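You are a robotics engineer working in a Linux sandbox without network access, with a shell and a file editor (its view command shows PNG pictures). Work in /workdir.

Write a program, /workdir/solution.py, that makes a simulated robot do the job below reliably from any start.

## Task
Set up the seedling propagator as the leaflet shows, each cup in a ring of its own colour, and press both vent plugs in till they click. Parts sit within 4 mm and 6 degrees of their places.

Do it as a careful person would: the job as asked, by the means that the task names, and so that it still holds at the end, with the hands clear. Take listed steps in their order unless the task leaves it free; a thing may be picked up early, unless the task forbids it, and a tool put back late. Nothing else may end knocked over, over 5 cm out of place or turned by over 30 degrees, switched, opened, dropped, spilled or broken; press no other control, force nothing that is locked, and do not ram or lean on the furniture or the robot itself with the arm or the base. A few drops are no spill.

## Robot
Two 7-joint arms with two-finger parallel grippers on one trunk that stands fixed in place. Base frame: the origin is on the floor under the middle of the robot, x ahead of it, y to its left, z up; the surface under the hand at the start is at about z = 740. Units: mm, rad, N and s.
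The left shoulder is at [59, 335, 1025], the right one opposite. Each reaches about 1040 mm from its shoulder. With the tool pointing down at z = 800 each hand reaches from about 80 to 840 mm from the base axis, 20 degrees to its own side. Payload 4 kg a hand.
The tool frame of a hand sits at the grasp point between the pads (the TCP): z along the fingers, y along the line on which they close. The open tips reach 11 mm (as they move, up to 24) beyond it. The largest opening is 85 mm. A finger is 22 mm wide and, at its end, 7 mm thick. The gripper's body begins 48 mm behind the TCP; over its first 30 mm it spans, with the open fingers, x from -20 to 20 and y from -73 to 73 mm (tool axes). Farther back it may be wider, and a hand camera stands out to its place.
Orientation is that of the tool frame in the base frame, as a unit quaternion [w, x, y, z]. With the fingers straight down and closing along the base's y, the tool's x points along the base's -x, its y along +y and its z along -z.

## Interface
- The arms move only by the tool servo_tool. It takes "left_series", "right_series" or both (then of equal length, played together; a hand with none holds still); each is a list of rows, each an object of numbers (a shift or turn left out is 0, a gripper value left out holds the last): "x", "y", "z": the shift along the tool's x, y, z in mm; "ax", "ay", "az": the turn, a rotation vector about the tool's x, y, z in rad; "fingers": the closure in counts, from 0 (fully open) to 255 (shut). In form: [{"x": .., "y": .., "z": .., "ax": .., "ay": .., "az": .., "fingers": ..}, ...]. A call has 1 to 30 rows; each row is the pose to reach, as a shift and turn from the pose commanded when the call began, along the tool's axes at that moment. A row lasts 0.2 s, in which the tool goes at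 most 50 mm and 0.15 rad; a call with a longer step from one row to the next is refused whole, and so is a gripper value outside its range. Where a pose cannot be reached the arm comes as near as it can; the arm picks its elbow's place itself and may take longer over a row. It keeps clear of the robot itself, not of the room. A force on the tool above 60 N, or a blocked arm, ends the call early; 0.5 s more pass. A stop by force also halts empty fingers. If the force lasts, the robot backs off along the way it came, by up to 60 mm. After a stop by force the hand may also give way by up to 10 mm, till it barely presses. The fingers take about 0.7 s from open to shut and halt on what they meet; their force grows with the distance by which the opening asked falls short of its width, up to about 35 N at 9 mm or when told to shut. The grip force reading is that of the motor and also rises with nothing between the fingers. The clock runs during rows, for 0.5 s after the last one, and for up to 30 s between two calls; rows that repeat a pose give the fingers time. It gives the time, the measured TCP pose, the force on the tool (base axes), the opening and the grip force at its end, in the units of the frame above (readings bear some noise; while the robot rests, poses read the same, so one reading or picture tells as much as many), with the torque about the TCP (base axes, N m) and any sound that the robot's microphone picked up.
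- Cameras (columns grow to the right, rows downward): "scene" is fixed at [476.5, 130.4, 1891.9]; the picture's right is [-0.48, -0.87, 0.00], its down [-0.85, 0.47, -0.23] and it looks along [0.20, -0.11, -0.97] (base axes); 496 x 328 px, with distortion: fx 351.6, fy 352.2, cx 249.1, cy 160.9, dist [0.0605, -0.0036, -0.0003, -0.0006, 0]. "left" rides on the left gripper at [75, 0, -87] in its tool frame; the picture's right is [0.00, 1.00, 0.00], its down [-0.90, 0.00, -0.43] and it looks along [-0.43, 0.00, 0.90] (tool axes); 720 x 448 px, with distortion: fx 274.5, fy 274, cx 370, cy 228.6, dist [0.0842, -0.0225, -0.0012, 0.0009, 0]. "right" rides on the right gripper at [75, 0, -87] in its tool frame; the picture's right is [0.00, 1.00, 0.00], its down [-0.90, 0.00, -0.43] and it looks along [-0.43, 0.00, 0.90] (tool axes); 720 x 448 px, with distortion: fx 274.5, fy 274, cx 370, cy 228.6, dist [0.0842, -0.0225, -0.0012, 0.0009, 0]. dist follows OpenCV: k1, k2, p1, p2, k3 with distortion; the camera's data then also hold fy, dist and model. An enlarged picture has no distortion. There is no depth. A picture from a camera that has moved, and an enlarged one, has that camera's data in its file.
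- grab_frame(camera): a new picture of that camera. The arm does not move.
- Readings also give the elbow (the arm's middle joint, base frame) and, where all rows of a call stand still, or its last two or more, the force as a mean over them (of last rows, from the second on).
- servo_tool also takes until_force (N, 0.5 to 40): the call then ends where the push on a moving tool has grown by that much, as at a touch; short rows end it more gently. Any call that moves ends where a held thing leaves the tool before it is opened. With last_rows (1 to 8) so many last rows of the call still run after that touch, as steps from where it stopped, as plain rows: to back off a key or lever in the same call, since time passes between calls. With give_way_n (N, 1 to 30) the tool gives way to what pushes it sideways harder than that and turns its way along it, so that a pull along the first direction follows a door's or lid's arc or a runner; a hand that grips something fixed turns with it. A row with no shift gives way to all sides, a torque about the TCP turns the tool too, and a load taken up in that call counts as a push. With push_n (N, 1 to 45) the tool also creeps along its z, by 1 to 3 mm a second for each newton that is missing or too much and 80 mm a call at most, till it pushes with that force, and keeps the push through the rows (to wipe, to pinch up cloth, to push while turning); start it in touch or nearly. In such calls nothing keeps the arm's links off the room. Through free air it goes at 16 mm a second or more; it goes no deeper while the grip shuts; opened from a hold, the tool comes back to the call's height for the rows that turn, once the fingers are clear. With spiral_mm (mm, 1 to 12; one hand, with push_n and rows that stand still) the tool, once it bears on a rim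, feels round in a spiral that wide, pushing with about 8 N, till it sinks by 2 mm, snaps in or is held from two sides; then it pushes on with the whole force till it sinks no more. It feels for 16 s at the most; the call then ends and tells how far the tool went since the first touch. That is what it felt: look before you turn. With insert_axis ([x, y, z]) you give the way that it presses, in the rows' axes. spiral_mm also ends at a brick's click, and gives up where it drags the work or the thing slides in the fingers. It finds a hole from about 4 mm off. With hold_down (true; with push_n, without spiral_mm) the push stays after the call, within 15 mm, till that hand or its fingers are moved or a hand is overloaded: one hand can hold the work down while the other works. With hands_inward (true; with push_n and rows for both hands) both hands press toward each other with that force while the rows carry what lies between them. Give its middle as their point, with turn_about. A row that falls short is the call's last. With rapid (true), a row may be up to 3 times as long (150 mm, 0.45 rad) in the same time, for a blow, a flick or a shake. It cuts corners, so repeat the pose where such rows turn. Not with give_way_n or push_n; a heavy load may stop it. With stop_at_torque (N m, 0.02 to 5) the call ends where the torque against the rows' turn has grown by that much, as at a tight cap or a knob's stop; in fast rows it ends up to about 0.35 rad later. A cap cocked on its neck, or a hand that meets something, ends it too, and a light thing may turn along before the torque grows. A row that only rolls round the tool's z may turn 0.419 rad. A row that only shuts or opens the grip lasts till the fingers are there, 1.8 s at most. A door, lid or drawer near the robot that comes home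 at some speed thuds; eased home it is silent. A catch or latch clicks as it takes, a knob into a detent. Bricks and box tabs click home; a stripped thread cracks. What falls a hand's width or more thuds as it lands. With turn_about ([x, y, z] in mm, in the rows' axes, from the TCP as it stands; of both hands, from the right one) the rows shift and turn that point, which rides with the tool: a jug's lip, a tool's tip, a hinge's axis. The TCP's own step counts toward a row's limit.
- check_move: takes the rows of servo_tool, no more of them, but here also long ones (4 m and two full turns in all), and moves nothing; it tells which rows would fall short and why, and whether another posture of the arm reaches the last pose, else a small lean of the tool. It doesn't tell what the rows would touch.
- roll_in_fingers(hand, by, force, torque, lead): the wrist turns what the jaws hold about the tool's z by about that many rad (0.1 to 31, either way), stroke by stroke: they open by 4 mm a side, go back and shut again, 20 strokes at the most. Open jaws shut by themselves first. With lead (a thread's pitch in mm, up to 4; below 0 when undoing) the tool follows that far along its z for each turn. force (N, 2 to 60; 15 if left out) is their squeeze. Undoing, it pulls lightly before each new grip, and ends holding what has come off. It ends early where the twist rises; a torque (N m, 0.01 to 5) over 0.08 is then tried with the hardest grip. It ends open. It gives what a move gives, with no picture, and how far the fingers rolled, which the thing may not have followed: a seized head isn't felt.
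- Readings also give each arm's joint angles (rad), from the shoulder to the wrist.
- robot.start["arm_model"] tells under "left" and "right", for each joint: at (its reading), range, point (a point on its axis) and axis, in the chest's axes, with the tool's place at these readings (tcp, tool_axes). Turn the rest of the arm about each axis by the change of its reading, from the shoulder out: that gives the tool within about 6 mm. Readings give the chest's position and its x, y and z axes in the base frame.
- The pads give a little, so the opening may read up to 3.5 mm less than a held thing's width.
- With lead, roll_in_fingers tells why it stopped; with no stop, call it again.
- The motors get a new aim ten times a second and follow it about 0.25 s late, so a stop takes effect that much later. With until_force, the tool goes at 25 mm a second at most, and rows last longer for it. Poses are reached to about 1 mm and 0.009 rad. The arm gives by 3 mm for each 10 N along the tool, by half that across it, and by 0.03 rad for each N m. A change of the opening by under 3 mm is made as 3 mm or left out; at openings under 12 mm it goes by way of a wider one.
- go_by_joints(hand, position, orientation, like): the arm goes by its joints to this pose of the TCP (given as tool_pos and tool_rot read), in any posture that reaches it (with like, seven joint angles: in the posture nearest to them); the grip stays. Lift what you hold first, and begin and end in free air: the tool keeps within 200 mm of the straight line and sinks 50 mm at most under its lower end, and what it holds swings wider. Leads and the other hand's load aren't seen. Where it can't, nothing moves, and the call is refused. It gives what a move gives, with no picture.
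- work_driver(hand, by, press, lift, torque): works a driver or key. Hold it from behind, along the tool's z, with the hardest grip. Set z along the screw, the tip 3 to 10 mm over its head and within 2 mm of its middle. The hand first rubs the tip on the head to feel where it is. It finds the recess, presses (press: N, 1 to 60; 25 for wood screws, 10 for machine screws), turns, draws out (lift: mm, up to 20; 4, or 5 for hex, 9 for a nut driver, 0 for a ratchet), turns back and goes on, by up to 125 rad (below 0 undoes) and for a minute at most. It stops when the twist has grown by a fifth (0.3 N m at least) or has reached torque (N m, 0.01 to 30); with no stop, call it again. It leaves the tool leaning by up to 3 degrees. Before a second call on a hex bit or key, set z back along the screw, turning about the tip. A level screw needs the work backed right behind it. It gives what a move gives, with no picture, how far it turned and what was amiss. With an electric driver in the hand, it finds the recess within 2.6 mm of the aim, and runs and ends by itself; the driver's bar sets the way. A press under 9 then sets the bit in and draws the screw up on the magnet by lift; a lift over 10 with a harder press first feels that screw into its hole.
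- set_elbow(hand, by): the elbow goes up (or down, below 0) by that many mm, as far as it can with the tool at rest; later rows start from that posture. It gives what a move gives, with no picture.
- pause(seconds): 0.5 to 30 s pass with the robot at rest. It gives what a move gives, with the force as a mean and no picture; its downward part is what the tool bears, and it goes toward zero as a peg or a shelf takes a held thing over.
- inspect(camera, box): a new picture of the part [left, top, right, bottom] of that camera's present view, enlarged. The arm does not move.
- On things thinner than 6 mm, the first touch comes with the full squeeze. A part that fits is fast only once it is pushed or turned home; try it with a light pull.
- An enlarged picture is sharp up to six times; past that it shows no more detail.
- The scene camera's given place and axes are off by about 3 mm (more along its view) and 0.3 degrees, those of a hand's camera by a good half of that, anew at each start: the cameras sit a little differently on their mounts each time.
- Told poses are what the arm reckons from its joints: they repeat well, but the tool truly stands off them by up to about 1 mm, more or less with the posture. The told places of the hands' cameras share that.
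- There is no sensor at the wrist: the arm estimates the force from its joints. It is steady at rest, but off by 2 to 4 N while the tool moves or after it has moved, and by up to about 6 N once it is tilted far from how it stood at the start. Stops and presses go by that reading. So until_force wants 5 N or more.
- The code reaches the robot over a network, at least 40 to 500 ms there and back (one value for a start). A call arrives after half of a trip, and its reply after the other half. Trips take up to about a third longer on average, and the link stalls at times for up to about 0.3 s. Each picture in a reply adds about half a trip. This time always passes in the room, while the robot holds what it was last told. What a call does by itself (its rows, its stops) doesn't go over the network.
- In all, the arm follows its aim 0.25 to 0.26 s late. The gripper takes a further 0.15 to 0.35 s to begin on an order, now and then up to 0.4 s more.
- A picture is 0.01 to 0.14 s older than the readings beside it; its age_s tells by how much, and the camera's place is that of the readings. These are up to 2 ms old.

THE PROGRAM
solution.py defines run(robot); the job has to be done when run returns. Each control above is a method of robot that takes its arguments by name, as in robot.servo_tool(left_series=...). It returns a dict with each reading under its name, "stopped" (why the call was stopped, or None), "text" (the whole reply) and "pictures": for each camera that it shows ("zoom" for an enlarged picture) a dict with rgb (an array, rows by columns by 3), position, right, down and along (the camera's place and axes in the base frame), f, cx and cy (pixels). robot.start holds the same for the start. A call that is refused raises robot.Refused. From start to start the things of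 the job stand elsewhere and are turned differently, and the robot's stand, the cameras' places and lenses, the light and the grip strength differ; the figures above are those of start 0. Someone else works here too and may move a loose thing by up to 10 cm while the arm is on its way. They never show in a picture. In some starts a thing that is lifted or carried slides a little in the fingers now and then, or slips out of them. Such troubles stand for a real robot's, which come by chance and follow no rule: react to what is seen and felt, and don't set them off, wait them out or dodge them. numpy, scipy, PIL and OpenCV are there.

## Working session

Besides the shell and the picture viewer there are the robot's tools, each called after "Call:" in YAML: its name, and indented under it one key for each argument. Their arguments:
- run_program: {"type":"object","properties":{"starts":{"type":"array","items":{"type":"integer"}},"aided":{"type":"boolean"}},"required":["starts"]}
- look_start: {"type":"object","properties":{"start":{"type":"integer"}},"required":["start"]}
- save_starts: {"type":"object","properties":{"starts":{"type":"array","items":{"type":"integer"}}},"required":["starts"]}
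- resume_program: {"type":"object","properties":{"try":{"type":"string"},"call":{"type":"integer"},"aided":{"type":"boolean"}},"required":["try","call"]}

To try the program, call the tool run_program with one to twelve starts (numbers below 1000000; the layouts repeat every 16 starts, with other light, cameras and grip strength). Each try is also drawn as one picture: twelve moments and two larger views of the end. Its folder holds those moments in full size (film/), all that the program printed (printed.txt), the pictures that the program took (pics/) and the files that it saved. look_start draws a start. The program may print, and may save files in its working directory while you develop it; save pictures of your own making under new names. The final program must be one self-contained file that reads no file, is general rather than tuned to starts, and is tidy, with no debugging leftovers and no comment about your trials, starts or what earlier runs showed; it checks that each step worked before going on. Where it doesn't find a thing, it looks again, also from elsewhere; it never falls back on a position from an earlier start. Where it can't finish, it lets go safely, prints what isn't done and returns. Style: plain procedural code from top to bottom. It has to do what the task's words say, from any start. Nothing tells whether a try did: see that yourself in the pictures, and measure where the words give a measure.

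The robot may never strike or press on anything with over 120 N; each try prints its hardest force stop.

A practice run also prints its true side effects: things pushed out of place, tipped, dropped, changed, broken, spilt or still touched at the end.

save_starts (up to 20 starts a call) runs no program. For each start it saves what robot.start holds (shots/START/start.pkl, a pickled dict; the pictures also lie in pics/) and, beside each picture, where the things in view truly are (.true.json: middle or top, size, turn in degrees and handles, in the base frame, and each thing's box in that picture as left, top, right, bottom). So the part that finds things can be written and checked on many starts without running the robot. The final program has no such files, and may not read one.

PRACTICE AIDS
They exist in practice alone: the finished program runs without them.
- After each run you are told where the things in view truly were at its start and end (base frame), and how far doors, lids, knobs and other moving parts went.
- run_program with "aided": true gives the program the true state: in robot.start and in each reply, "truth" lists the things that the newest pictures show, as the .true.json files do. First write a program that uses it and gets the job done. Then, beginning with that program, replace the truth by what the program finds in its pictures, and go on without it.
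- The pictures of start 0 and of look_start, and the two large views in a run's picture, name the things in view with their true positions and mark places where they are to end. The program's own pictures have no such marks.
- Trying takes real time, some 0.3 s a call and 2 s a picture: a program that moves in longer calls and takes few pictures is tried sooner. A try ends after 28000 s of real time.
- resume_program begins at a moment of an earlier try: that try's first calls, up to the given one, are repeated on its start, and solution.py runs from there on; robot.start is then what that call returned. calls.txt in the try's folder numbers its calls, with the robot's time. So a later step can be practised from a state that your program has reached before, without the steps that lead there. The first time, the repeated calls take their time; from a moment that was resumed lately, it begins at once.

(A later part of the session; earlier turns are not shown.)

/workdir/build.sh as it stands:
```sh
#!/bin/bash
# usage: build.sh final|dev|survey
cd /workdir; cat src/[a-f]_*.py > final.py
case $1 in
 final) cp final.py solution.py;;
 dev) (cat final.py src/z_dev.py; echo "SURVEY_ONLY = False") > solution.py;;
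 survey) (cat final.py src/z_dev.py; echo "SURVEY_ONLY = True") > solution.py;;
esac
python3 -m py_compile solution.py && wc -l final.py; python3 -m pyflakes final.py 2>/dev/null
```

```bash
cd /workdir; cat src/e_plan.py; cat src/z_dev.py
```

```text
# ---------------------------------------------------------------- planning

# How parts are held: their width there, how high and how far behind their middle the fingertips' lower edge is, the
# openings before and in the grip, the hand's headings from the part's yaw (any, if none) and its tilts, the best first.
# A fallen part is stood up on its foot by a change of the hand's tilt, the lean.
TILTS = (35, 40, 30, 45, 25, 50, 55, 60, 65)
LEG = dict(width=15, low=17, behind=4, wide=38, shut=0, tilts=TILTS)
CUP = dict(width=45, low=35.5, behind=3, wide=63, shut=41, tilts=TILTS)
PLUG = dict(width=26, low=6.5, behind=3, wide=46, shut=0, tilts=TILTS)
DECK = dict(width=50, low=7.5, behind=2, wide=70, shut=0, tilts=TILTS, turns=(90, 270))
DOME = dict(width=60, low=108.5, behind=2, wide=80, shut=0, tilts=TILTS, turns=(90, 270))
GRIPS = {
    'leg': [LEG], 'cup': [CUP], 'plug': [PLUG], 'deck': [DECK], 'dome': [DOME],
    'fallen leg': [dict(LEG, low=2.5, behind=-3, wide=31, turns=(180,), tilts=(60, 65), lean=-97, foot=(-23.8, 11.6)),
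                   dict(LEG, low=2.5, behind=-3, wide=31, turns=(0,), tilts=(-30, -35), lean=97, foot=(-23.8, 11.6))],
    'fallen cup': [dict(CUP, low=12, behind=-4, wide=66, turns=(180,), tilts=(55, 60, 50, 65, 45), lean=-77, foot=(-40.4, 14.1)),
                   dict(CUP, low=12, behind=-4, wide=66, turns=(0,), tilts=(-20, -25, -15, -30, -10), lean=77, foot=(-40.4, 14.1))],
}
# Grips that serve to put a part down elsewhere, turned the way that its own grip needs.
DETOUR_GRIPS = {
    'deck': [DECK, dict(DECK, width=6, behind=6, wide=26, turns=(0, 180))],
    'dome': [DOME, dict(DOME, width=12, behind=6, wide=32, turns=(0, 180))],
    'fallen leg': [dict(LEG, low=2.5, behind=behind, wide=31, turns=(turn,)) for turn, behind in ((0, 3), (180, -1))],
    'fallen cup': [dict(CUP, low=12, behind=behind, wide=66, turns=(turn,)) for turn, behind in ((0, 3), (180, 1))],
}


def gripped(grip, tilt):
    """Where the middle of a gripped part's underside is in the tool frame."""
    edge = (np.copysign(11, -tilt), 0, tip(grip['width']))
    return edge + (grip['behind'], 0, -grip['low']) @ axes(np.array([0, 0, 0, 0, tilt]))


def foot(pose, grip):
    """The point of a gripped part that is set down on its goal."""
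    u, h = grip.get('foot', (0, 0))
    return place(pose, (u, 0), h)


def effort(hand, station, width, solid):
    """How awkward a station is: turned far, near the end of the arm's reach, on the other side, or close to things."""
    line = arm(hand, station)
    near, far = np.linalg.norm(line), np.linalg.norm(line + up(110))
    turn = abs(wrap(station[3] - np.degrees(np.arctan2(line[1], line[0]))))
    across = max(-station[1] * SIDE[hand], 0)
    if far > REACH or near < 300 or turn > 125 or across > 290:
        return np.inf
    gap = gaps(station[:3] + tool_points(width) @ axes(station).T, solid)
    crowded = (0.5 * np.maximum(12 - gap, 0) + 20 * np.maximum(2 - gap, 0)).sum()
    return turn / 30 * (1 + max(400 - near, 0) / 60) + max(far - 680, 0) / 15 + across / 200 + crowded


def easiest(hand, pose, turns, tilt, middle, width, solid):
    """The least effort with which a hand holds a part at a pose, and the station for it."""
    if turns:
        headings = wrap(pose[2] + np.array(turns))
    else:
        headings = np.degrees(np.arctan2(pose[1] - 335 * SIDE[hand], pose[0])) + np.arange(-90, 91, 10)
    stations = [holding(pose, az, tilt, middle) for az in headings]
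    return min(((effort(hand, station, width, solid), station) for station in stations), key=lambda pair: pair[0])


def plans(kind, pose, goal, grips, solid):
    """The ways in which one hand takes a part from a pose to a goal, the easiest first. Those tried in vain count as harder."""
    found = []
    for hand, grip in product(SIDE, grips):
        for rank, tilt in enumerate(grip['tilts']):
            first, take = easiest(hand, pose, grip.get('turns'), tilt, gripped(grip, tilt), grip['wide'], solid)
            if first < 60:
                second, put = easiest(hand, goal, None if 'lean' in grip else grip.get('turns'), tilt + grip.get('lean', 0),
                                      (foot(pose, grip) - take[:3]) @ axes(take), grip['width'] + 8, solid)
                tries = sum(np.abs(take - other).max() < 12 for other in S['tried'])
                found.append(dict(effort=first + second + 0.55 * rank + 2 * tries, hand=hand, grip=grip, take=take, put=put,
                                  goal=goal, outline=(place(pose, underside(kind)) - take[:3]) @ axes(take)))
    return sorted((plan for plan in found if plan['effort'] < 100), key=lambda plan: plan['effort'])


def passable(plan, solid):
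    points = np.vstack([tool_points(plan['grip']['width'])[::3], plan['outline']])
    return route(plan['hand'], plan['take'], plan['put'], points, solid)[0] > 18


def free_spots(kind, near, yaws, solid):
    """Poses on the table with room for a part; those near a place and not turned far from the first yaw come first."""
    spots = [np.r_[place(the('table')['pose'], uv)[:2], yaw, 0]
             for uv in patch(range(-480, 481, 30), range(-270, 91, 30)) for yaw in yaws]
    spots.sort(key=lambda spot: apart(spot, near) / 100 + abs(spot[2] - yaws[0]) / 30)
    return (spot for spot in spots if on_table(place(spot, underside(kind))) and gaps(place(spot, underside(kind)), solid).min() > 30)


def detour(kind, pose, goal, solid):
    """A plan to put a part down on a free spot from which a hand takes it to its goal, or stands it up, with ease."""
    yaws = (180 if kind in FALLEN else goal[2]) + np.array([0, 1, -1, 2, -2, 3, -3, 4, -4]) * (25 if kind in FALLEN else 15)
    pairs = ((first, second) for spot in islice(free_spots(kind, pose, yaws, solid), 1500)
             for first in plans(kind, pose, spot, DETOUR_GRIPS[kind], solid)[:1]
             for second in plans(kind, spot, spot if kind in FALLEN else goal, GRIPS[kind], solid)[:1] if second['effort'] < 7)
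    pairs = sorted(islice(pairs, 100), key=lambda pair: pair[0]['effort'] + pair[1]['effort'])
    return next((first for first, second in pairs[:30] if passable(first, solid) and passable(second, solid)), None)


def plan_for(thing, goal):
    """How to move a part next: to its goal (with none, upright onto a free spot) or, if it lies badly, to a better spot first."""
    kind, pose, solid = thing['kind'], thing['pose'], blocks(thing)
    goals = islice(free_spots(FALLEN.get(kind, kind), pose, (0,), solid), 0, 60, 6) if goal is None else [goal]
    options = sorted((plan for goal in goals for plan in plans(kind, pose, goal, GRIPS[kind], solid)), key=lambda plan: plan['effort'])
    askew = kind in BIG and pose[3] > 0
    plan = None if askew else next((plan for plan in options[:30] if passable(plan, solid)), None)
    if kind in DETOUR_GRIPS and (plan is None or plan['effort'] > 9):
        other = detour(kind, pose, goal, solid)
        if other and (plan is None or other['effort'] < plan['effort'] + 3):
            return other
    return plan


def candidates(kind):
    """The loose parts of a kind with their slots, in the order in which to take them.

    Fallen ones and those in the base already go first; the others are paired with the slots from right to left.
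    A deck that has to come out again is cleared of its cups first.
    """
    def slots_for(colour):
        return sorted((slot for slot in open_slots(kind) if slot_colour(kind, slot) == colour),
                      key=lambda slot: slot_pose(kind, slot)[1])
    parts = sorted((thing for thing in things(kind) if thing['slot'] is None), key=lambda thing: thing['pose'][1])
    if kind == 'deck' and any(deck['pose'][3] > 0 for deck in parts) and any(cup['pose'][3] > 0 for cup in things('cup')):
        return [(cup, None) for cup in things('cup') if cup['pose'][3] > 0]
    pairs = [(thing, None) for thing in things(*FALLEN) if FALLEN[thing['kind']] == kind]
    pairs += [(part, min(slots_for(part['colour']), key=lambda slot: apart(slot_pose(kind, slot), part['pose'])))
              for part in parts if part['pose'][3] > 2 and slots_for(part['colour'])]
    for slot in open_slots(kind):
        colour = slot_colour(kind, slot)
        fitting = [part for part in parts if part['colour'] == colour]
        if fitting:
            pairs.append((fitting[min(slots_for(colour).index(slot), len(fitting) - 1)], slot))
    return pairs + [(part, open_slots(kind)[0]) for part in parts if not slots_for(part['colour'])]


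def choose(kind):
    """The part to move next, its slot (None if it is only to be put down better) and the plan. Those hemmed in wait."""
    options = []
    for thing, slot in candidates(kind):
        goal = None if slot is None else slot_pose(kind, slot)
        plan = plan_for(thing, goal)
        if plan:
            options.append((thing, slot if plan['goal'] is goal else None, plan))
            if plan['effort'] < 15:
                break
    if not options:
        raise Mishap('no %s was found within reach' % kind)
    thing, slot, plan = min(options, key=lambda option: option[2]['effort'])
    S['tried'].append(plan['take'])
    return thing, slot, plan


# ======== development wrapper (not part of the final program)
import pickle as _pickle, builtins as _bi, time as _time, traceback as _tb
_OUT = open('log.txt', 'w'); _LOG = []; _D = dict(calls=0, truth=[], known={}, t=0, elbow=1e9, rel=None)
np.set_printoptions(precision=1, suppress=True, linewidth=220)
def name(k, c): return c + ' ' + k if c else k
def _log(*a): _bi.print(*a, file=_OUT, flush=True)
def print(*a):
    _log('PRINT', *a); _bi.print('t%.0f' % _D['t'], *a)
class _Stop(BaseException): pass
def _tp(t): return np.array([t['centre'][0], t['centre'][1], t['yaw'], t['foot_top_z'][0] - TABLE])
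def _true(kind, pose):
    c = [t for t in _D['truth'] if t['name'].endswith('dome' if kind == 'vent' else 'base' if kind == 'socket' else kind)]
    if not c: return None
    ps = [(_tp(t), t['tilt']) for t in c]
    if kind == 'vent': ps = [(np.r_[place(p, uv)[:2], p[2:]], tl) for p, tl in ps for uv in VENTS]
    if kind == 'socket': ps = [(np.r_[place(p, uv)[:2], p[2:]], tl) for p, tl in ps for uv in SOCKETS]
    return min(ps, key=lambda p: apart(p[0], pose))
def _err(kind, pose):
    t = _true(kind, pose)
    if t is None: return ''
    e = pose - t[0]; e[2] = 0 if kind in ROUND + ('vent', 'socket') else wrap(e[2], 180)
    return 'err %s tilt %s' % (e, t[1])
def _watch(r):
    if 'truth' not in r: return
    _D['truth'] = r['truth']; load = S.get('load')
    if load and 'left_tool_pos' in r:
        w, x, y, z = r[load['hand'] + '_tool_rot']; R = Rotation.from_quat([x, y, z, w]).as_matrix(); p = np.array(r[load['hand'] + '_tool_pos'])
        c = [t for t in r['truth'] if t['name'].endswith(load['thing']['kind'].split()[-1])]
        if c:
            t = min(c, key=lambda t: np.linalg.norm(t['centre'] - p)); rel = R.T @ (t['centre'] - p)
            if _D['rel'] is not None and (np.linalg.norm(rel - _D['rel'][0]) > 2.5 or abs(t['tilt'] - _D['rel'][1]) > 2):
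                _log('SLID', t['name'], r['t'], 'tool frame', rel - _D['rel'][0], 'world', R @ (rel - _D['rel'][0]), 'tilt', t['tilt'], 'at', t['centre'])
            _D['rel'] = (rel, t['tilt'])
    elif not load: _D['rel'] = None
class _Proxy:
    def __init__(s, r): s._r = r; s.start = r.start; s.Refused = r.Refused
    def __getattr__(s, k):
        def call(**kw):
            _D['calls'] += 1
            if _D['calls'] > 1000: raise _Stop('call cap')
            st = [f.name for f in _tb.extract_stack()[:-1] if not f.name.startswith(('_', '<')) and f.name not in ('servo', 'shoot', 'run')]
            st = [n for n in st if n not in ('assemble', 'advance', 'install')]; st = '/'.join(st[-4:])
            try: r = getattr(s._r, k)(**kw)
            except s.Refused as e:
                _log('REFUSED', st, e); raise
            _watch(r)
            if k == 'grab_frame':
                h = kw['camera']; pic = r['pictures'][h]; d = {a: b for a, b in pic.items() if a != 'rgb'}; p, R = tool(h); sn = stance(h)
                d.update(png=cv2.imencode('.png', pic['rgb'])[1].tobytes(), truth=r.get('truth'), tag=st + ' ' + _D.get('kind', ''), hand=h, p=p, R=R, width=opening(h), az=sn[3], tilt=sn[4], tint=S['tint'].get(h))
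                _LOG.append(d); _log('  #%d pic %d %s' % (_D['calls'], len(_LOG) - 1, st))
            elif 't' in r:
                _D['t'] = r['t']; h = kw.get('hand') or ('left' if 'left_series' in kw else 'right')
                extra = [(a, r[a]) for a in r if a not in ('stopped', 'text', 't', 'chest position', 'chest axes', 'truth', 'pictures') and not a.startswith(('left_', 'right_', 'stopped')) and 'allow' not in a]
                _log('  #%d %.0f %s %s %s F%s w%.1f el%s q%s' % (_D['calls'], r['t'], st, h[0], r[h + '_tool_pos'], r[h + '_ft_force'], r[h + '_gripper_width'], [int(v) for v in r[h + '_elbow']], [round(v, 1) for v in r[h + '_joint angles']]), (r['stopped'] or '')[:110], str(extra)[:220] if extra else '')
                if things('table'): _D['elbow'] = min(_D['elbow'], r['right_elbow'][1] - the('table')['pose'][1] + 612)
            return r
        return call
_fit = fit
def fit(pic, kind, pose, *a):
    m, q = _fit(pic, kind, pose, *a); _log('    fit %s %.2f %s %s' % (kind, m, q, _err(kind, q))); return m, q
_take_stock = take_stock
def take_stock(pics):
    _take_stock(pics)
    _log('STOCK', '; '.join('%s %s %s' % (name(t['kind'], t.get('colour')), t['pose'], t['slot'] if t['slot'] is not None else '%.2f' % t.get('score', 0)) for t in S['things']))
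    if SURVEY_ONLY: raise _Stop('survey only')
_plan_for = plan_for
def plan_for(thing, goal):
    t0 = _time.process_time(); _D['kind'] = thing['kind']; p = _plan_for(thing, goal)
    if p is None: _log('PLAN none', thing['kind'], thing['pose'], '%.1fs' % (_time.process_time() - t0)); return p
    _log('PLAN', name(thing['kind'], thing['colour']), thing['pose'], '->', p['goal'], 'effort %.1f' % p['effort'], p['hand'], p['take'][3:], p['put'][3:], p['grip']['width'], '%.1fs' % (_time.process_time() - t0)); return p
_feel_down = feel_down
def feel_down(hand, station, step, force):
    v = _feel_down(hand, station, step, force); load = S['load']; txt = ''
    if load and _D['truth'] and load['thing']['kind'] in STEPS:
        k = load['thing']['kind']; t = _true(k, load_pose()); c = _true(STEPS[k][0], load_pose())
        if t and c:
            g = min((np.r_[place(c[0], uv)[:2], c[0][2]] for uv in STEPS[k][1]), key=lambda g: apart(g, t[0]))
            txt = '%s true off %s yaw %.0f z %.0f tilt %s' % (k, t[0][:2] - g[:2], 0 if k in ROUND else wrap(t[0][2] - g[2], 180), t[0][3], t[1])
    _log('    FELT%d short %.1f miss %s %s' % (step, v, (stance(hand) - station)[:2], txt)); return v
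_examine = examine
def examine(thing, plan):
    ok = _examine(thing, plan); _log('    EXAMINED', ok, thing['kind'], thing['colour'], thing['pose'], '%.2f' % thing['score']); return ok
_run = run
def _brief():
    out = []
    for t in _D['truth']:
        if t['tilt'] > 3: out.append('%s TILT %s at %s' % (t['name'], t['tilt'], t['centre']))
    return out
def run(robot):
    try: _run(_Proxy(robot))
    except _Stop as e: print('STOP', e)
    finally:
        _pickle.dump(_LOG, open('log.pkl', 'wb')); print('calls', _D['calls'], 'elbow-wall', round(_D['elbow']), 'lens', {h[0]: round(float(v), 3) for h, v in S['lens'].items()}, 'cpu', round(_time.process_time()), *_brief())
```

```bash
cd /workdir; cat src/f_job.py
```

```text
# ---------------------------------------------------------------- the job

# Bringing a part in: how far above and short of its place it is looked at, from how high and in what steps the hand
# feels its way down, how much too high it is on a rim, and how far aside its seat is sought then.
LANDINGS = {
    'leg': dict(rise=50, back=52, feel=12, step=3.0, rim=3.2, seek=1.8),
    'deck': dict(rise=30, back=60, feel=18, step=3.0, rim=6.5, seek=2.5),
    'cup': dict(rise=95, back=55, feel=40, step=3.0, rim=9.5, seek=4.0),
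    'dome': dict(rise=90, back=0, feel=26, step=1.2, rim=4.8, seek=1.8),
    'plug': dict(rise=30, back=40, feel=12, step=3.0, rim=6.0, seek=2.0),
}
HOLES = {'leg': 'socket', 'plug': 'vent'}
SEEK = [(0, 0), (-1, 0), (1, 0), (0, 1), (0, -1), (-1, 1), (1, -1), (-1, -1), (1, 1)]


def viewpoint(hand, station, kind):
    """From where a hand sees what it grips at a station."""
    view = shifted(station, 125, 70) if kind in BIG else shifted(station, 110, 30)
    line = arm(hand, view)
    view[:3] -= line * max(1 - REACH / np.linalg.norm(line), 0)
    return view


def examine(thing, plan):
    """Takes a close look at a loose part and brings its entry up to date; tells whether the plan still suits it."""
    hand, kind, before = plan['hand'], thing['kind'], thing['pose']
    travel(hand, viewpoint(hand, plan['take'], kind))
    pic = look(hand)
    if kind not in BIG:
        seen = sightings([pic], FALLEN.get(kind, kind), before, 45, thing)
        if not seen or seen[0]['score'] < 0.4:
            S['empty'].append(before)
            raise Mishap('the %s is not where it was' % kind)
        thing.update(seen[0])
    if thing['kind'] not in FALLEN:
        pose = locate(pic, thing['kind'], thing['pose'], 15)
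        if pose is None or not shows([pic], thing['kind'], pose):
            raise Mishap('the %s is not where it was' % kind)
        thing.update(pose=pose, colour=own_colour([pic], thing['kind'], pose))
    stray = not S['wary'] and stray_in(pic, before)
    if stray:
        S['wary'] = True
        raise Mishap('a %s has been moved' % stray)
    return thing['kind'] == kind and apart(thing['pose'], before) < 20 and abs(wrap(thing['pose'][2] - before[2])) < 35


def holds(hand, grip):
    return max(grip['width'] - 3.6, grip['shut'] + 1.3) < opening(hand) < grip['width'] + 4


def pick(thing, plan):
    """Grips a part and lifts it a little."""
    hand, grip, kind, pose = plan['hand'], plan['grip'], thing['kind'], thing['pose']
    az, tilt = plan['take'][3:]
    az += min((wrap(pose[2] + turn - az) for turn in grip.get('turns', ())), key=abs, default=0)
    take = holding(pose, az, tilt, gripped(grip, tilt))
    rise = height(kind) - grip['low'] + 8
    while rise < 90 and clearance([shifted(take, rise)], tool_points(grip['wide']), blocks(thing)) < 8:
        rise += 10
    move(hand, shifted(take, 100), shifted(take, rise), width=grip['wide'])
    if feel_down(hand, take, 10, 8) > (3 if pose[3] == 0 else 10):
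        raise Mishap('something is in the way at the ' + kind)
    match, seen = (1.0, pose) if kind in FALLEN else fit(look(hand), kind, pose)
    if match < CLEAR_MATCH or apart(seen, pose) > (6 if kind in BIG else 4):
        raise Mishap('the %s is not between the fingers' % kind)
    fingers(hand, grip['shut'])
    if not holds(hand, grip):
        raise Mishap('the %s was not gripped' % kind)
    p, R = tool(hand)
    S['load'] = dict(thing=thing, hand=hand, grip=grip, origin=stance(hand), middle=(foot(pose, grip) - p) @ R, up=R[2],
                     yaw=pose[2] - stance(hand)[3], outline=(place(pose, underside(kind)) - p) @ R,
                     bias=(place(pose) - place(seen)) @ R * (kind in BIG))
    move(hand, shifted(stance(hand), 25), step=13)


def load_pose():
    load = S['load']
    p, R = tool(load['hand'])
    x, y, z = p + R @ load['middle']
    return np.array([x, y, stance(load['hand'])[3] + load['yaw'], z - TABLE])


def check_load():
    load = S['load']
    if not holds(load['hand'], load['grip']):
        raise Mishap('the %s has slipped out' % load['thing']['kind'])


def measure_load(pic):
    """Measures how the part really sits in the fingers.

    The base is seen from farther off than a big part in the hand. The bias takes out what the camera's own error makes of that.
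    """
    load = S['load']
    kind = load['thing']['kind']
    starts = [load_pose() - (0, 0, 0, slip) for slip in ((0, 5, 10) if kind in BIG else (0,))]
    match, pose = best_fit(pic, kind, starts, 7.0)
    if match < CLEAR_MATCH:
        raise Mishap('the %s sits badly in the fingers' % kind)
    p, R = tool(load['hand'])
    low = load['grip']['low']
    load.update(middle=(place(pose, h=low) - p) @ R - low * load['up'] + load['bias'], yaw=pose[2] - stance(load['hand'])[3])


def load_station(goal, like):
    """The station, turned much like another, at which the part in the hand has a given pose."""
    load = S['load']
    turn = wrap(goal[2] - load['yaw'] - like[3], 180) if load['thing']['kind'] in BIG else 0
    return holding(goal, like[3] + turn, like[4], load['middle'])


def let_go():
    load = S['load']
    load['thing']['pose'], S['load'] = load_pose(), None
    fingers(load['hand'], load['grip']['width'] + 8)
    move(load['hand'], shifted(stance(load['hand']), 70), step=20)


def put_down(thing, plan):
    """Sets the part in the hand down on the table."""
    hand, station = plan['hand'], load_station(plan['goal'], plan['put'])
    travel(hand, shifted(station, 25))
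    feel_down(hand, shifted(station, -4 if 'lean' in plan['grip'] else -1), 4, 5)
    check_load()
    let_go()
    thing['pose'][3] = 0


def hover(hand, station, kind):
    """Carries the part to near a station, where the camera sees both it and its place."""
    landing, points, solid = LANDINGS[kind], hand_outline(hand), blocks(S['load']['thing'])
    for rise in range(landing['rise'], 130, 8):
        near = shifted(station, rise, landing['back'])
        if clearance(sweep(near, shifted(station, rise), 20) + [near], points, solid) > 9:
            break
    travel(hand, near)
    check_load()


def find_carrier(pic, kind):
    """Measures what a kind of part is set on, and so where the base is."""
    carrier = the(STEPS[kind][0])
    pose = locate(pic, carrier['kind'], carrier['pose'], 110)
    if pose is None:
        raise Mishap('the %s is not where it was' % carrier['kind'])
    set_base(pose)


def check_deck(pic):
    """A blow can knock the deck off its legs. It has to come out again then, and the cups before it."""
    deck, base = (locate(pic, kind, the(kind)['pose'], 25) for kind in ('deck', 'base'))
    if deck is not None and base is not None and (apart(deck, base) > 5.5 or abs(wrap(deck[2] - base[2], 180)) > 3.5):
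        for thing in things('deck', 'cup'):
            thing['slot'] = None
        raise Mishap('the deck has come off its legs')


def sight_base(plan, kind):
    """Measures the base and checks what is in it while the hand is still empty: a big part will hide it."""
    hand = plan['hand']
    travel(hand, shifted(plan['put'], TABLE + 145 - plan['put'][2], 2 * plan['put'][4] - 15))
    pic = look(hand)
    find_carrier(pic, kind)
    if kind == 'dome':
        check_deck(pic)
    before = 'cup' if kind == 'dome' else 'leg'
    for thing in fitted(before):
        pose = thing['pose']
        if missing([pic], thing) or before == 'cup' and find([pic], 'cup', pose[3], pose, 5)[0][0] < 0.5:
            thing['slot'] = None
    if open_slots(before):
        raise Mishap('a %s is out of its place' % before)


def aim(hand, kind, slot, like):
    """Brings the part in the hand near its slot and measures both; gives the station that seats it."""
    for attempt in range(3):
        expected = slot_pose(kind, slot)
        hover(hand, load_station(expected, like), kind)
        pic = look(hand)
        measure_load(pic)
        if kind == 'deck':
            hide(pic, place(load_pose(), frame(113, 78), 3))
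        find_carrier(pic, kind)
        goal = slot_pose(kind, slot)
        if apart(goal, expected) < 8:
            if kind in BIG and attempt == 0:
                goal = expected if kind == 'deck' else (goal + expected) / 2
            if kind in HOLES:
                goal[:2] = fit(pic, HOLES[kind], np.r_[goal[:3], the(STEPS[kind][0])['pose'][3]], 4.5)[1][:2]
            return load_station(goal, like)
    raise Mishap('the place for the %s does not keep still' % kind)


def touch_down(hand, station, kind):
    """Sets the part down at a station from a little above; gives how much too high it stays."""
    feel = LANDINGS[kind]['feel']
    lift = station[2] + feel - stance(hand)[2]
    if lift > 3:
        move(hand, shifted(stance(hand), lift), step=10)
    settle(hand, shifted(station, feel))
    check_load()
    return feel_down(hand, shifted(station, -1), LANDINGS[kind]['step'], 5)


def seek_seat(hand, station, kind):
    """Sets a part down; where it lands too high, tries all round for the deepest spot."""
    landing = LANDINGS[kind]
    spots, heights = [station + np.r_[aside, 0, 0, 0] * landing['seek'] for aside in SEEK], []
    for spot in spots:
        heights.append(touch_down(hand, spot, kind))
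        if heights[-1] < landing['rim'] or np.ptp(heights) > 4:
            break
    if heights[-1] > min(heights) + 1:
        touch_down(hand, spots[np.argmin(heights)], kind)


def seat_dome(hand, station):
    """Sets the dome down inside the base's rim. Where it catches it swings toward that side, and is tried the other way.

    One that gets part of the way in has tipped in the fingers, and has to be gripped anew.
    """
    landing = LANDINGS['dome']
    for _ in range(3):
        excess = touch_down(hand, station, 'dome')
        if excess < landing['rim']:
            return
        if excess < 2 * landing['rim']:
            break
        swing = load_pose()[:2] - (station[:3] + axes(station) @ S['load']['middle'])[:2]
        station = station - np.r_[swing / np.linalg.norm(swing), 0, 0, 0] * landing['seek']
    raise Mishap('the dome stays on the rim')


def lower(hand, station, kind):
    """Lowers the part onto its seat."""
    move(hand, shifted(station, stance(hand)[2] - station[2]))
    if feel_down(hand, shifted(station, LANDINGS[kind]['feel']), 10, 8) > 8:
        raise Mishap('something is in the way of the ' + kind)
    if kind == 'dome':
        seat_dome(hand, station)
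    else:
        seek_seat(hand, station, kind)


def seated(hand, station, kind, slot):
    """Looks at a part that has been let go; gives the picture and the part's pose."""
    travel(hand, viewpoint(hand, station, kind))
    pic = look(hand)
    find_carrier(pic, kind)
    goal = slot_pose(kind, slot)
    pose = locate(pic, kind, goal, 12)
    if pose is None or not shows([pic], kind, pose) or apart(pose, goal) > (6 if kind == 'dome' else 4.5):
        raise Mishap('the %s does not sit in its place' % kind)
    return pic, pose


def press(hand, like, pose):
    """Presses a plug with the shut fingertips, harder and harder till it clicks."""
    top = holding(pose, *like[3:], gripped(dict(width=0, low=height('plug'), behind=0), like[4]))
    move(hand, shifted(top, 70), shifted(top, 30), width=0)
    move(hand, shifted(top, 6))
    feel_down(hand, shifted(top, -8), 3, 5)
    # A push straight down would shove the base away from the shoulder, as the arm gives.
    line = arm(hand, top) * (1, 1, 0)
    way = up(-1) - 0.33 * line / np.linalg.norm(line)
    way = tool(hand)[1].T @ way / np.linalg.norm(way)
    for force in (20, 27, 33, 39, 45):
        if 'snap' not in S['heard']:
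            servo(hand, [dict(z=0.0)] * 10, push_n=force, insert_axis=way.tolist())
    servo(hand, [dict(zip('xyz', (-back * way).tolist())) for back in (10, 20, 32, 45, 55, 55)])


def install(thing, slot, plan):
    """Sets the part in the hand in its slot, and checks it."""
    hand, kind = plan['hand'], thing['kind']
    station = aim(hand, kind, slot, plan['put'])
    S['heard'] = ''
    lower(hand, station, kind)
    let_go()
    pic, pose = seated(hand, station, kind, slot)
    if kind == 'deck':
        S['rings'] = [colour_at([pic], pose, 25.3, 6, uv) for uv in RINGS]
    if kind == 'cup':
        check_deck(pic)
    if kind == 'plug':
        for _ in range(2):
            if 'snap' not in S['heard']:
                press(hand, station, pose)
                pic, pose = seated(hand, station, kind, slot)
        if 'snap' not in S['heard']:
            raise Mishap('the plug did not click')
    thing.update(slot=slot, pose=slot_pose(kind, slot))


def advance(kind):
    """Takes one part of a kind a step further; tells whether it is fitted now."""
    thing, slot, plan = choose(kind)
    get_ready(plan['hand'])
    if kind in BIG and slot is not None:
        sight_base(plan, kind)
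    if not examine(thing, plan) or slot is not None and thing['colour'] != slot_colour(kind, slot):
        return False
    pick(thing, plan)
    if slot is None:
        put_down(thing, plan)
        if thing['kind'] in FALLEN:
            survey()
        return False
    install(thing, slot, plan)
    S.update(wary=False, tried=[])
    return True


def withdraw():
    """Puts back what is held, lets go and lifts the hands clear."""
    load = S['load']
    if load and holds(load['hand'], load['grip']):
        try:
            travel(load['hand'], shifted(load['origin'], 40))
        except (Mishap, S['robot'].Refused) as why:
            print('Setting the part down where it is:', why)
        feel_down(load['hand'], shifted(stance(load['hand']), load['origin'][2] - stance(load['hand'])[2]), 10, 5)
        let_go()
    S['load'] = None
    for hand in SIDE:
        if stance(hand)[2] < TABLE + 240:
            fingers(hand, min(opening(hand) + 8, 85))
            with suppress(Mishap):
                move(hand, shifted(stance(hand), min(TABLE + 240 - stance(hand)[2], 110)), step=20)


def assemble():
    """Fits the parts in the leaflet's order. After a mishap it surveys the table anew; it gives up when nothing helps."""
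    setbacks, lost = 0, True
    for _ in range(70):
        try:
            if lost:
                withdraw()
                survey()
                lost = False
            kind = next((kind for kind in STEPS if open_slots(kind)), None)
            if kind is None or setbacks > 14:
                return
            setbacks = 0 if advance(kind) else setbacks + 1
        except (Mishap, S['robot'].Refused) as why:
            print('Looking again, as', why)
            setbacks, lost = setbacks + 1, True
            if setbacks > 15:
                return


def run(robot):
    S.update(robot=robot, now=robot.start, things=[], tint={}, lens={}, load=None, heard='', wary=False, tried=[], empty=[], surveys=0)
    try:
        for hand in SIDE:
            unfold(hand)
        assemble()
        withdraw()
        for hand in SIDE:
            park(hand)
    except (Mishap, robot.Refused) as why:
        print('Stopped, as', why)
    undone = ['%d %s(s) not fitted' % (len(open_slots(kind)), kind) for kind in STEPS if open_slots(kind)]
    print('Not done: ' + ', '.join(undone) if undone else 'The propagator is set up.')
```

```bash
cd /workdir; ./build.sh final; cmp final.py solution.py && echo same; cat src/t46.py; cat src/t44.py; cat src/m.py
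```

```text
1287 final.py
same
exec(open('/workdir/src/vt.py').read())
import sys
L=load(glob.glob('/workdir/runs/'+sys.argv[1].replace('_','_start'))[0]); last=None
for i,d in enumerate(L):
    if not d['truth']: continue
    legs=[t for t in truths([d],'leg') if t['centre'][2]>755]; k=truths([d],'deck'); b=truths([d],'base')
    s=(sorted(t['tilt'] for t in legs if t['tilt']>3),[(int(t['foot_top_z'][0]),t['tilt']) for t in k])
    if s!=last and k: print(i,d['tag'],s,[(tp(k[0])-tp(b[0]))[:3]] if b else ''); last=s
exec(open('/workdir/src/vt.py').read())
import sys,re
from multiprocessing import Pool
def work(run):
    try: L=load(run)
    except Exception: return []
    out=[]
    m=re.search(r"lens \{(.*?)\}",open(run+'/log.txt').read()); lens=eval('{'+m[1]+'}') if m else {}
    for i,d in enumerate(L):
        if d['tag'].startswith('sight_base') and d['tag'].endswith('dome') and d['truth']:
            s=lens.get(d['hand'][0],1); d=dict(d,f=d['f']*s,fy=d['fy']*s); pic=dev(d)
            tb=truths([d],'base')
            if not tb: continue
            tb=tp(tb[0]); tb[3]=0; base=locate(pic,'base',tb,25); cups=[tp(t) for t in truths([d],'cup')]
            if base is None: continue
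            for k,uv in enumerate(RINGS):
                g=np.r_[place(base,uv)[:2],0,9]
                c=min(cups,key=lambda c:apart(c,g)); ok=apart(c,g)<6 and c[3]<12
                m,q=fit(pic,'cup',g,4.0); sc=find([pic],'cup',9,g,5)[0][0]
                rim=share([pic],'free',place(g,circle(22,16),47))
                out.append((ok,round(m,2),round(sc,2),run[-12:],i,k,int(d['tilt']),round(apart(q,g),1),round(float(share([pic],'plant',place(g,PATTERNS['cup'][0][3],45))),2)))
    return out
if __name__=='__main__':
    R=sum(Pool(2).map(work,sorted(g for a in sys.argv[1:] for g in glob.glob('/workdir/runs/%s_*'%a))),[])
    P=[r for r in R if r[0]]; N=[r for r in R if not r[0] and '127' not in r[3]]
    print(len(P),len(N))
    for key in (1,2):
        print('pos lowest',*sorted(P,key=lambda r:r[key])[:8],sep='\n')
        print('neg highest',*sorted(N,key=lambda r:-r[key])[:5],sep='\n')
import sys; sys.path.insert(0,'/workdir')
from dump import *; import glob
ims=[];lab=[]
for a in sys.argv[1:]:
    r,ii=a.split(':'); L=load(glob.glob('/workdir/runs/'+r.replace('_','_start'))[0])
    for i in ii.split(','): ims.append(L[int(i)]['rgb']); lab.append('%s %s %s'%(r,i,L[int(i)]['tag']))
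n=len(ims); cols=2 if n<=6 else 3 if n<=12 else 4
montage(ims,lab,cols,'/workdir/pics/m0.png',{2:1,3:0.7,4:0.5}[cols])
```

Call:
run_program:
  starts: [1000,1001,1002,1003,1004,1005]
  aided: false

```text
start 1000: the program ran to its end; ended at 640 s after 338 calls; force stops 0; side effects: none; picture: runs/037_start1000/film.png
truly, at the start (base frame, mm): deck leg middle [627.0, -29.0, 762.0], turned 77.0 degrees; deck leg middle [609.0, 237.0, 762.0], turned 91.0 degrees; deck leg middle [546.0, 14.0, 762.0], turned 30.0 degrees; deck leg middle [652.0, 104.0, 762.0], turned 94.0 degrees; cup deck middle [824.0, -368.0, 756.0], turned -90.0 degrees; red seedling cup middle [661.0, -454.0, 782.0], turned 2.0 degrees; white seedling cup middle [550.0, -283.0, 782.0], turned -62.0 degrees; yellow seedling cup middle [669.0, -574.0, 782.0], turned 23.0 degrees; yellow seedling cup middle [618.0, -374.0, 782.0], turned -16.0 degrees; white seedling cup middle [589.0, -166.0, 782.0], turned 86.0 degrees; red seedling cup middle [683.0, -279.0, 782.0], turned 18.0 degrees; clear dome middle [888.0, 288.0, 805.0], turned -155.0 degrees; vent plug middle [586.0, 133.0, 749.0], turned -104.0 degrees; vent plug middle [549.0, -59.0, 749.0], turned -23.0 degrees; propagator base middle [773.0, -95.0, 755.0], turned -90.0 degrees
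truly, at the end (base frame, mm): deck leg middle [710.0, -195.0, 766.0], turned 42.0 degrees; deck leg middle [710.0, 2.0, 766.0], turned 105.0 degrees; deck leg middle [835.0, -196.0, 766.0], turned 18.0 degrees; deck leg middle [835.0, 2.0, 766.0], turned 112.0 degrees; cup deck middle [773.0, -97.0, 794.0], turned -90.0 degrees; red seedling cup middle [730.0, -162.0, 791.0], turned 56.0 degrees; white seedling cup middle [815.0, -97.0, 791.0], turned -60.0 degrees; yellow seedling cup middle [814.0, -164.0, 791.0], turned 114.0 degrees; yellow seedling cup middle [731.0, -30.0, 791.0], turned -50.0 degrees; white seedling cup middle [731.0, -96.0, 791.0], turned 86.0 degrees; red seedling cup middle [815.0, -31.0, 791.0], turned -5.0 degrees; clear dome middle [770.0, -96.0, 823.0], turned -90.0 degrees; vent plug middle [770.0, -21.0, 874.0], turned -110.0 degrees; vent plug middle [770.0, -171.0, 874.0], turned -38.0 degrees
Looking again, as the cup is not between the fingers
The propagator is set up.

start 1001: the program ran to its end; ended at 653 s after 346 calls; force stops 0; side effects: none; picture: runs/037_start1001/film.png
truly, at the start (base frame, mm): deck leg middle [671.0, 174.0, 762.0], turned 106.0 degrees; deck leg middle [679.0, 300.0, 762.0], turned 83.0 degrees; deck leg middle [632.0, 215.0, 762.0], turned -4.0 degrees; deck leg middle [582.0, 97.0, 762.0], turned -132.0 degrees; cup deck middle [872.0, -285.0, 756.0], turned -102.0 degrees; red seedling cup middle [716.0, -384.0, 782.0], turned -55.0 degrees; white seedling cup middle [651.0, 87.0, 782.0], turned -62.0 degrees; yellow seedling cup middle [608.0, -384.0, 782.0], turned 7.0 degrees; yellow seedling cup middle [715.0, -263.0, 782.0], turned -38.0 degrees; white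 seedling cup middle [615.0, -245.0, 782.0], turned -89.0 degrees; red seedling cup middle [641.0, -50.0, 782.0], turned -178.0 degrees; clear dome middle [835.0, 325.0, 805.0], turned 75.0 degrees; vent plug middle [604.0, 12.0, 749.0], turned -16.0 degrees; vent plug middle [674.0, -166.0, 749.0], turned 166.0 degrees
truly, at the end (base frame, mm): deck leg middle [886.0, -93.0, 766.0], turned 74.0 degrees; deck leg middle [759.0, 105.0, 766.0], turned 88.0 degrees; deck leg middle [885.0, 105.0, 766.0], turned 1.0 degrees; deck leg middle [759.0, -93.0, 766.0], turned -117.0 degrees; cup deck middle [823.0, 7.0, 794.0], turned -90.0 degrees; red seedling cup middle [781.0, -60.0, 791.0], turned -2.0 degrees; white seedling cup middle [782.0, 7.0, 791.0], turned -64.0 degrees; yellow seedling cup middle [865.0, -58.0, 791.0], turned 49.0 degrees; yellow seedling cup middle [781.0, 73.0, 791.0], turned -32.0 degrees; white seedling cup middle [866.0, 7.0, 791.0], turned -87.0 degrees; red seedling cup middle [865.0, 72.0, 791.0], turned 166.0 degrees; clear dome middle [822.0, 6.0, 823.0], turned 91.0 degrees; vent plug middle [822.0, 81.0, 874.0], turned -5.0 degrees; vent plug middle [823.0, -69.0, 874.0], turned 170.0 degrees
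Looking again, as the right hand did not get through: stopped in row 3 (right hand): the held thing left the tool; the commanded pose is now the measured one
The propagator is set up.

start 1002: the program ran to its end; ended at 763 s after 341 calls; force stops 0; side effects: none; picture: runs/037_start1002/film.png
truly, at the start (base frame, mm): deck leg middle [647.0, 240.0, 762.0], turned 32.0 degrees; deck leg middle [548.0, 417.0, 762.0], turned 134.0 degrees; deck leg middle [641.0, 310.0, 762.0], turned -104.0 degrees; deck leg middle [588.0, 237.0, 762.0], turned -147.0 degrees; cup deck middle [732.0, -217.0, 756.0], turned -79.0 degrees; red seedling cup middle [581.0, -272.0, 782.0], turned -147.0 degrees; white seedling cup middle [543.0, 46.0, 782.0], turned 60.0 degrees; yellow seedling cup middle [820.0, -403.0, 782.0], turned -2.0 degrees; yellow seedling cup middle [627.0, -35.0, 782.0], turned -169.0 degrees; white seedling cup middle [613.0, 30.0, 782.0], turned 176.0 degrees; red seedling cup middle [568.0, -182.0, 782.0], turned -174.0 degrees; clear dome middle [841.0, 433.0, 805.0], turned -151.0 degrees; vent plug middle [626.0, 143.0, 749.0], turned 143.0 degrees; vent plug middle [543.0, -64.0, 749.0], turned 59.0 degrees; propagator base middle [773.0, 55.0, 755.0], turned -90.0 degrees
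truly, at the end (base frame, mm): deck leg middle [710.0, -44.0, 766.0], turned -48.0 degrees; deck leg middle [710.0, 154.0, 766.0], turned 130.0 degrees; deck leg middle [836.0, 154.0, 766.0], turned -94.0 degrees; deck leg middle [836.0, -44.0, 766.0], turned 178.0 degrees; cup deck middle [773.0, 55.0, 794.0], turned -90.0 degrees; red seedling cup middle [731.0, -11.0, 791.0], turned -109.0 degrees; white seedling cup middle [816.0, 56.0, 791.0], turned 89.0 degrees; yellow seedling cup middle [814.0, -10.0, 791.0], turned 75.0 degrees; yellow seedling cup middle [732.0, 121.0, 791.0], turned 175.0 degrees; white seedling cup middle [731.0, 55.0, 791.0], turned -168.0 degrees; red seedling cup middle [816.0, 121.0, 791.0], turned 160.0 degrees; clear dome middle [772.0, 56.0, 823.0], turned -91.0 degrees; vent plug middle [773.0, 131.0, 874.0], turned 145.0 degrees; vent plug middle [772.0, -19.0, 874.0], turned 55.0 degrees
Looking again, as the cup is not between the fingers
The propagator is set up.

start 1003: the program ran to its end; ended at 649 s after 332 calls; force stops 0; side effects: none; picture: runs/037_start1003/film.png
truly, at the start (base frame, mm): deck leg middle [634.0, 6.0, 762.0], turned 113.0 degrees; deck leg middle [722.0, 71.0, 762.0], turned -101.0 degrees; deck leg middle [681.0, 154.0, 762.0], turned -80.0 degrees; deck leg middle [620.0, 122.0, 762.0], turned -113.0 degrees; cup deck middle [876.0, -469.0, 756.0], turned 92.0 degrees; red seedling cup middle [711.0, -325.0, 782.0], turned -175.0 degrees; white seedling cup middle [611.0, -97.0, 782.0], turned 168.0 degrees; yellow seedling cup middle [678.0, -532.0, 782.0], turned 23.0 degrees; yellow seedling cup middle [616.0, -276.0, 782.0], turned -124.0 degrees; white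 seedling cup middle [551.0, -450.0, 782.0], turned 21.0 degrees; red seedling cup middle [682.0, -428.0, 782.0], turned 95.0 degrees; clear dome middle [841.0, 276.0, 805.0], turned -114.0 degrees; vent plug middle [642.0, 252.0, 749.0], turned 114.0 degrees; vent plug middle [580.0, 196.0, 749.0], turned -67.0 degrees; propagator base middle [773.0, -95.0, 755.0], turned -90.0 degrees
truly, at the end (base frame, mm): deck leg middle [709.0, -193.0, 766.0], turned 87.0 degrees; deck leg middle [835.0, -193.0, 766.0], turned -124.0 degrees; deck leg middle [710.0, 5.0, 766.0], turned -60.0 degrees; deck leg middle [836.0, 4.0, 766.0], turned -96.0 degrees; cup deck middle [773.0, -93.0, 794.0], turned 90.0 degrees; red seedling cup middle [816.0, -27.0, 791.0], turned 176.0 degrees; white seedling cup middle [731.0, -93.0, 791.0], turned 164.0 degrees; yellow seedling cup middle [814.0, -159.0, 791.0], turned 106.0 degrees; yellow seedling cup middle [732.0, -27.0, 791.0], turned -125.0 degrees; white seedling cup middle [815.0, -93.0, 791.0], turned 40.0 degrees; red seedling cup middle [730.0, -160.0, 791.0], turned 146.0 degrees; clear dome middle [773.0, -95.0, 823.0], turned -90.0 degrees; vent plug middle [773.0, -20.0, 874.0], turned 98.0 degrees; vent plug middle [773.0, -170.0, 874.0], turned -91.0 degrees
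Looking again, as the cup is not between the fingers
The propagator is set up.

start 1004: the program ran to its end; ended at 605 s after 302 calls; force stops 0; side effects: none; picture: runs/037_start1004/film.png
truly, at the start (base frame, mm): deck leg middle [531.0, -295.0, 762.0], turned 166.0 degrees; deck leg middle [547.0, 242.0, 762.0], turned 11.0 degrees; deck leg middle [599.0, 127.0, 762.0], turned 166.0 degrees; deck leg middle [624.0, 308.0, 762.0], turned 117.0 degrees; cup deck middle [813.0, -420.0, 756.0], turned -90.0 degrees; red seedling cup middle [615.0, -364.0, 782.0], turned -13.0 degrees; white seedling cup middle [544.0, -585.0, 782.0], turned -84.0 degrees; yellow seedling cup middle [677.0, -562.0, 782.0], turned -57.0 degrees; yellow seedling cup middle [627.0, -469.0, 782.0], turned 6.0 degrees; white seedling cup middle [627.0, -279.0, 782.0], turned -143.0 degrees; red seedling cup middle [533.0, -367.0, 782.0], turned 147.0 degrees; clear dome middle [805.0, 226.0, 805.0], turned -95.0 degrees; vent plug middle [563.0, -208.0, 749.0], turned 114.0 degrees; vent plug middle [610.0, 31.0, 749.0], turned 82.0 degrees
truly, at the end (base frame, mm): deck leg middle [709.0, -244.0, 766.0], turned 179.0 degrees; deck leg middle [837.0, -45.0, 766.0], turned 14.0 degrees; deck leg middle [835.0, -243.0, 766.0], turned 141.0 degrees; deck leg middle [710.0, -45.0, 766.0], turned 132.0 degrees; cup deck middle [773.0, -144.0, 794.0], turned -90.0 degrees; red seedling cup middle [815.0, -77.0, 791.0], turned -24.0 degrees; white seedling cup middle [732.0, -144.0, 791.0], turned -44.0 degrees; yellow seedling cup middle [815.0, -209.0, 791.0], turned 39.0 degrees; yellow seedling cup middle [732.0, -78.0, 791.0], turned -23.0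 degrees; white seedling cup middle [815.0, -144.0, 791.0], turned -136.0 degrees; red seedling cup middle [732.0, -210.0, 791.0], turned -161.0 degrees; clear dome middle [774.0, -143.0, 823.0], turned -90.0 degrees; vent plug middle [774.0, -218.0, 874.0], turned 111.0 degrees; vent plug middle [774.0, -68.0, 874.0], turned 81.0 degrees
The propagator is set up.

start 1005: the program ran to its end; ended at 665 s after 371 calls; force stops 0; side effects: none; picture: runs/037_start1005/film.png
truly, at the start (base frame, mm): deck leg middle [581.0, -5.0, 762.0], turned -151.0 degrees; deck leg middle [659.0, 292.0, 762.0], turned 83.0 degrees; deck leg middle [651.0, 478.0, 762.0], turned -79.0 degrees; deck leg middle [742.0, 295.0, 762.0], turned 111.0 degrees; cup deck middle [881.0, -226.0, 756.0], turned -85.0 degrees; red seedling cup middle [665.0, -116.0, 782.0], turned -83.0 degrees; white seedling cup middle [627.0, 98.0, 782.0], turned -27.0 degrees; yellow seedling cup middle [722.0, -439.0, 782.0], turned -180.0 degrees; yellow seedling cup middle [661.0, -206.0, 782.0], turned 21.0 degrees; white seedling cup middle [601.0, -299.0, 782.0], turned -27.0 degrees; red seedling cup middle [718.0, -304.0, 782.0], turned -144.0 degrees; clear dome middle [1026.0, 402.0, 805.0], turned -174.0 degrees; vent plug middle [587.0, -231.0, 749.0], turned 126.0 degrees; vent plug middle [594.0, 208.0, 749.0], turned 35.0 degrees
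truly, at the end (base frame, mm): deck leg middle [885.0, -43.0, 766.0], turned -165.0 degrees; deck leg middle [759.0, -43.0, 766.0], turned 69.0 degrees; deck leg middle [760.0, 155.0, 766.0], turned -86.0 degrees; deck leg middle [886.0, 155.0, 766.0], turned 127.0 degrees; cup deck middle [823.0, 57.0, 794.0], turned -90.0 degrees; red seedling cup middle [866.0, 124.0, 791.0], turned -99.0 degrees; white seedling cup middle [782.0, 56.0, 791.0], turned -28.0 degrees; yellow seedling cup middle [864.0, -10.0, 791.0], turned -140.0 degrees; yellow seedling cup middle [781.0, 124.0, 791.0], turned 15.0 degrees; white seedling cup middle [865.0, 56.0, 791.0], turned -29.0 degrees; red seedling cup middle [781.0, -10.0, 791.0], turned -103.0 degrees; clear dome middle [821.0, 56.0, 823.0], turned -90.0 degrees; vent plug middle [821.0, -19.0, 874.0], turned 138.0 degrees; vent plug middle [821.0, 131.0, 874.0], turned 43.0 degrees
Looking again, as the right hand did not get through: stopped in row 4 (right hand): the held thing left the tool; the commanded pose is now the measured one
The propagator is set up.
```

```bash
cd /workdir; cp solution.py solution_fallback_037.py; ls runs/037_start1000; ls runs/037_start1000/pics | wc -l; cut -c1-150 runs/037_start1000/calls.txt | head -30; cat runs/037_start1000/printed.txt; grep -l "not between the fingers" runs/0[23]*/log.txt | wc -l; ls -d runs/0[23]*/ | wc -l; grep -c "not between the fingers" runs/03*/log.txt | grep -v ':0'
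```

```text
calls.txt
film
film.png
pics
printed.txt
solution.py
158
1 1.0 s servo_tool
2 6.6 s servo_tool
3 8.3 s servo_tool
4 9.3 s servo_tool
5 15.0 s servo_tool
6 16.6 s servo_tool
7 18.6 s servo_tool
8 18.7 s grab_frame
9 21.6 s servo_tool
10 21.7 s grab_frame
11 25.1 s servo_tool
12 25.2 s grab_frame
13 29.0 s servo_tool
14 30.7 s servo_tool
15 30.8 s grab_frame
16 33.6 s servo_tool
17 33.7 s grab_frame
18 37.1 s servo_tool
19 37.2 s grab_frame
20 62.4 s servo_tool
21 62.5 s grab_frame
22 66.5 s servo_tool
23 68.5 s servo_tool
24 68.7 s grab_frame
25 70.1 s servo_tool
26 71.3 s servo_tool
27 74.5 s servo_tool
28 74.6 s grab_frame
29 76.2 s servo_tool
30 78.3 s servo_tool
Looking again, as the cup is not between the fingers
The propagator is set up.
14
84
runs/032_start252/log.txt:1
runs/032_start285/log.txt:1
runs/033_start144/log.txt:1
runs/033_start297/log.txt:1
runs/035_start152/log.txt:1
runs/036_start152/log.txt:1
runs/036_start158/log.txt:1
runs/036_start159/log.txt:1
```

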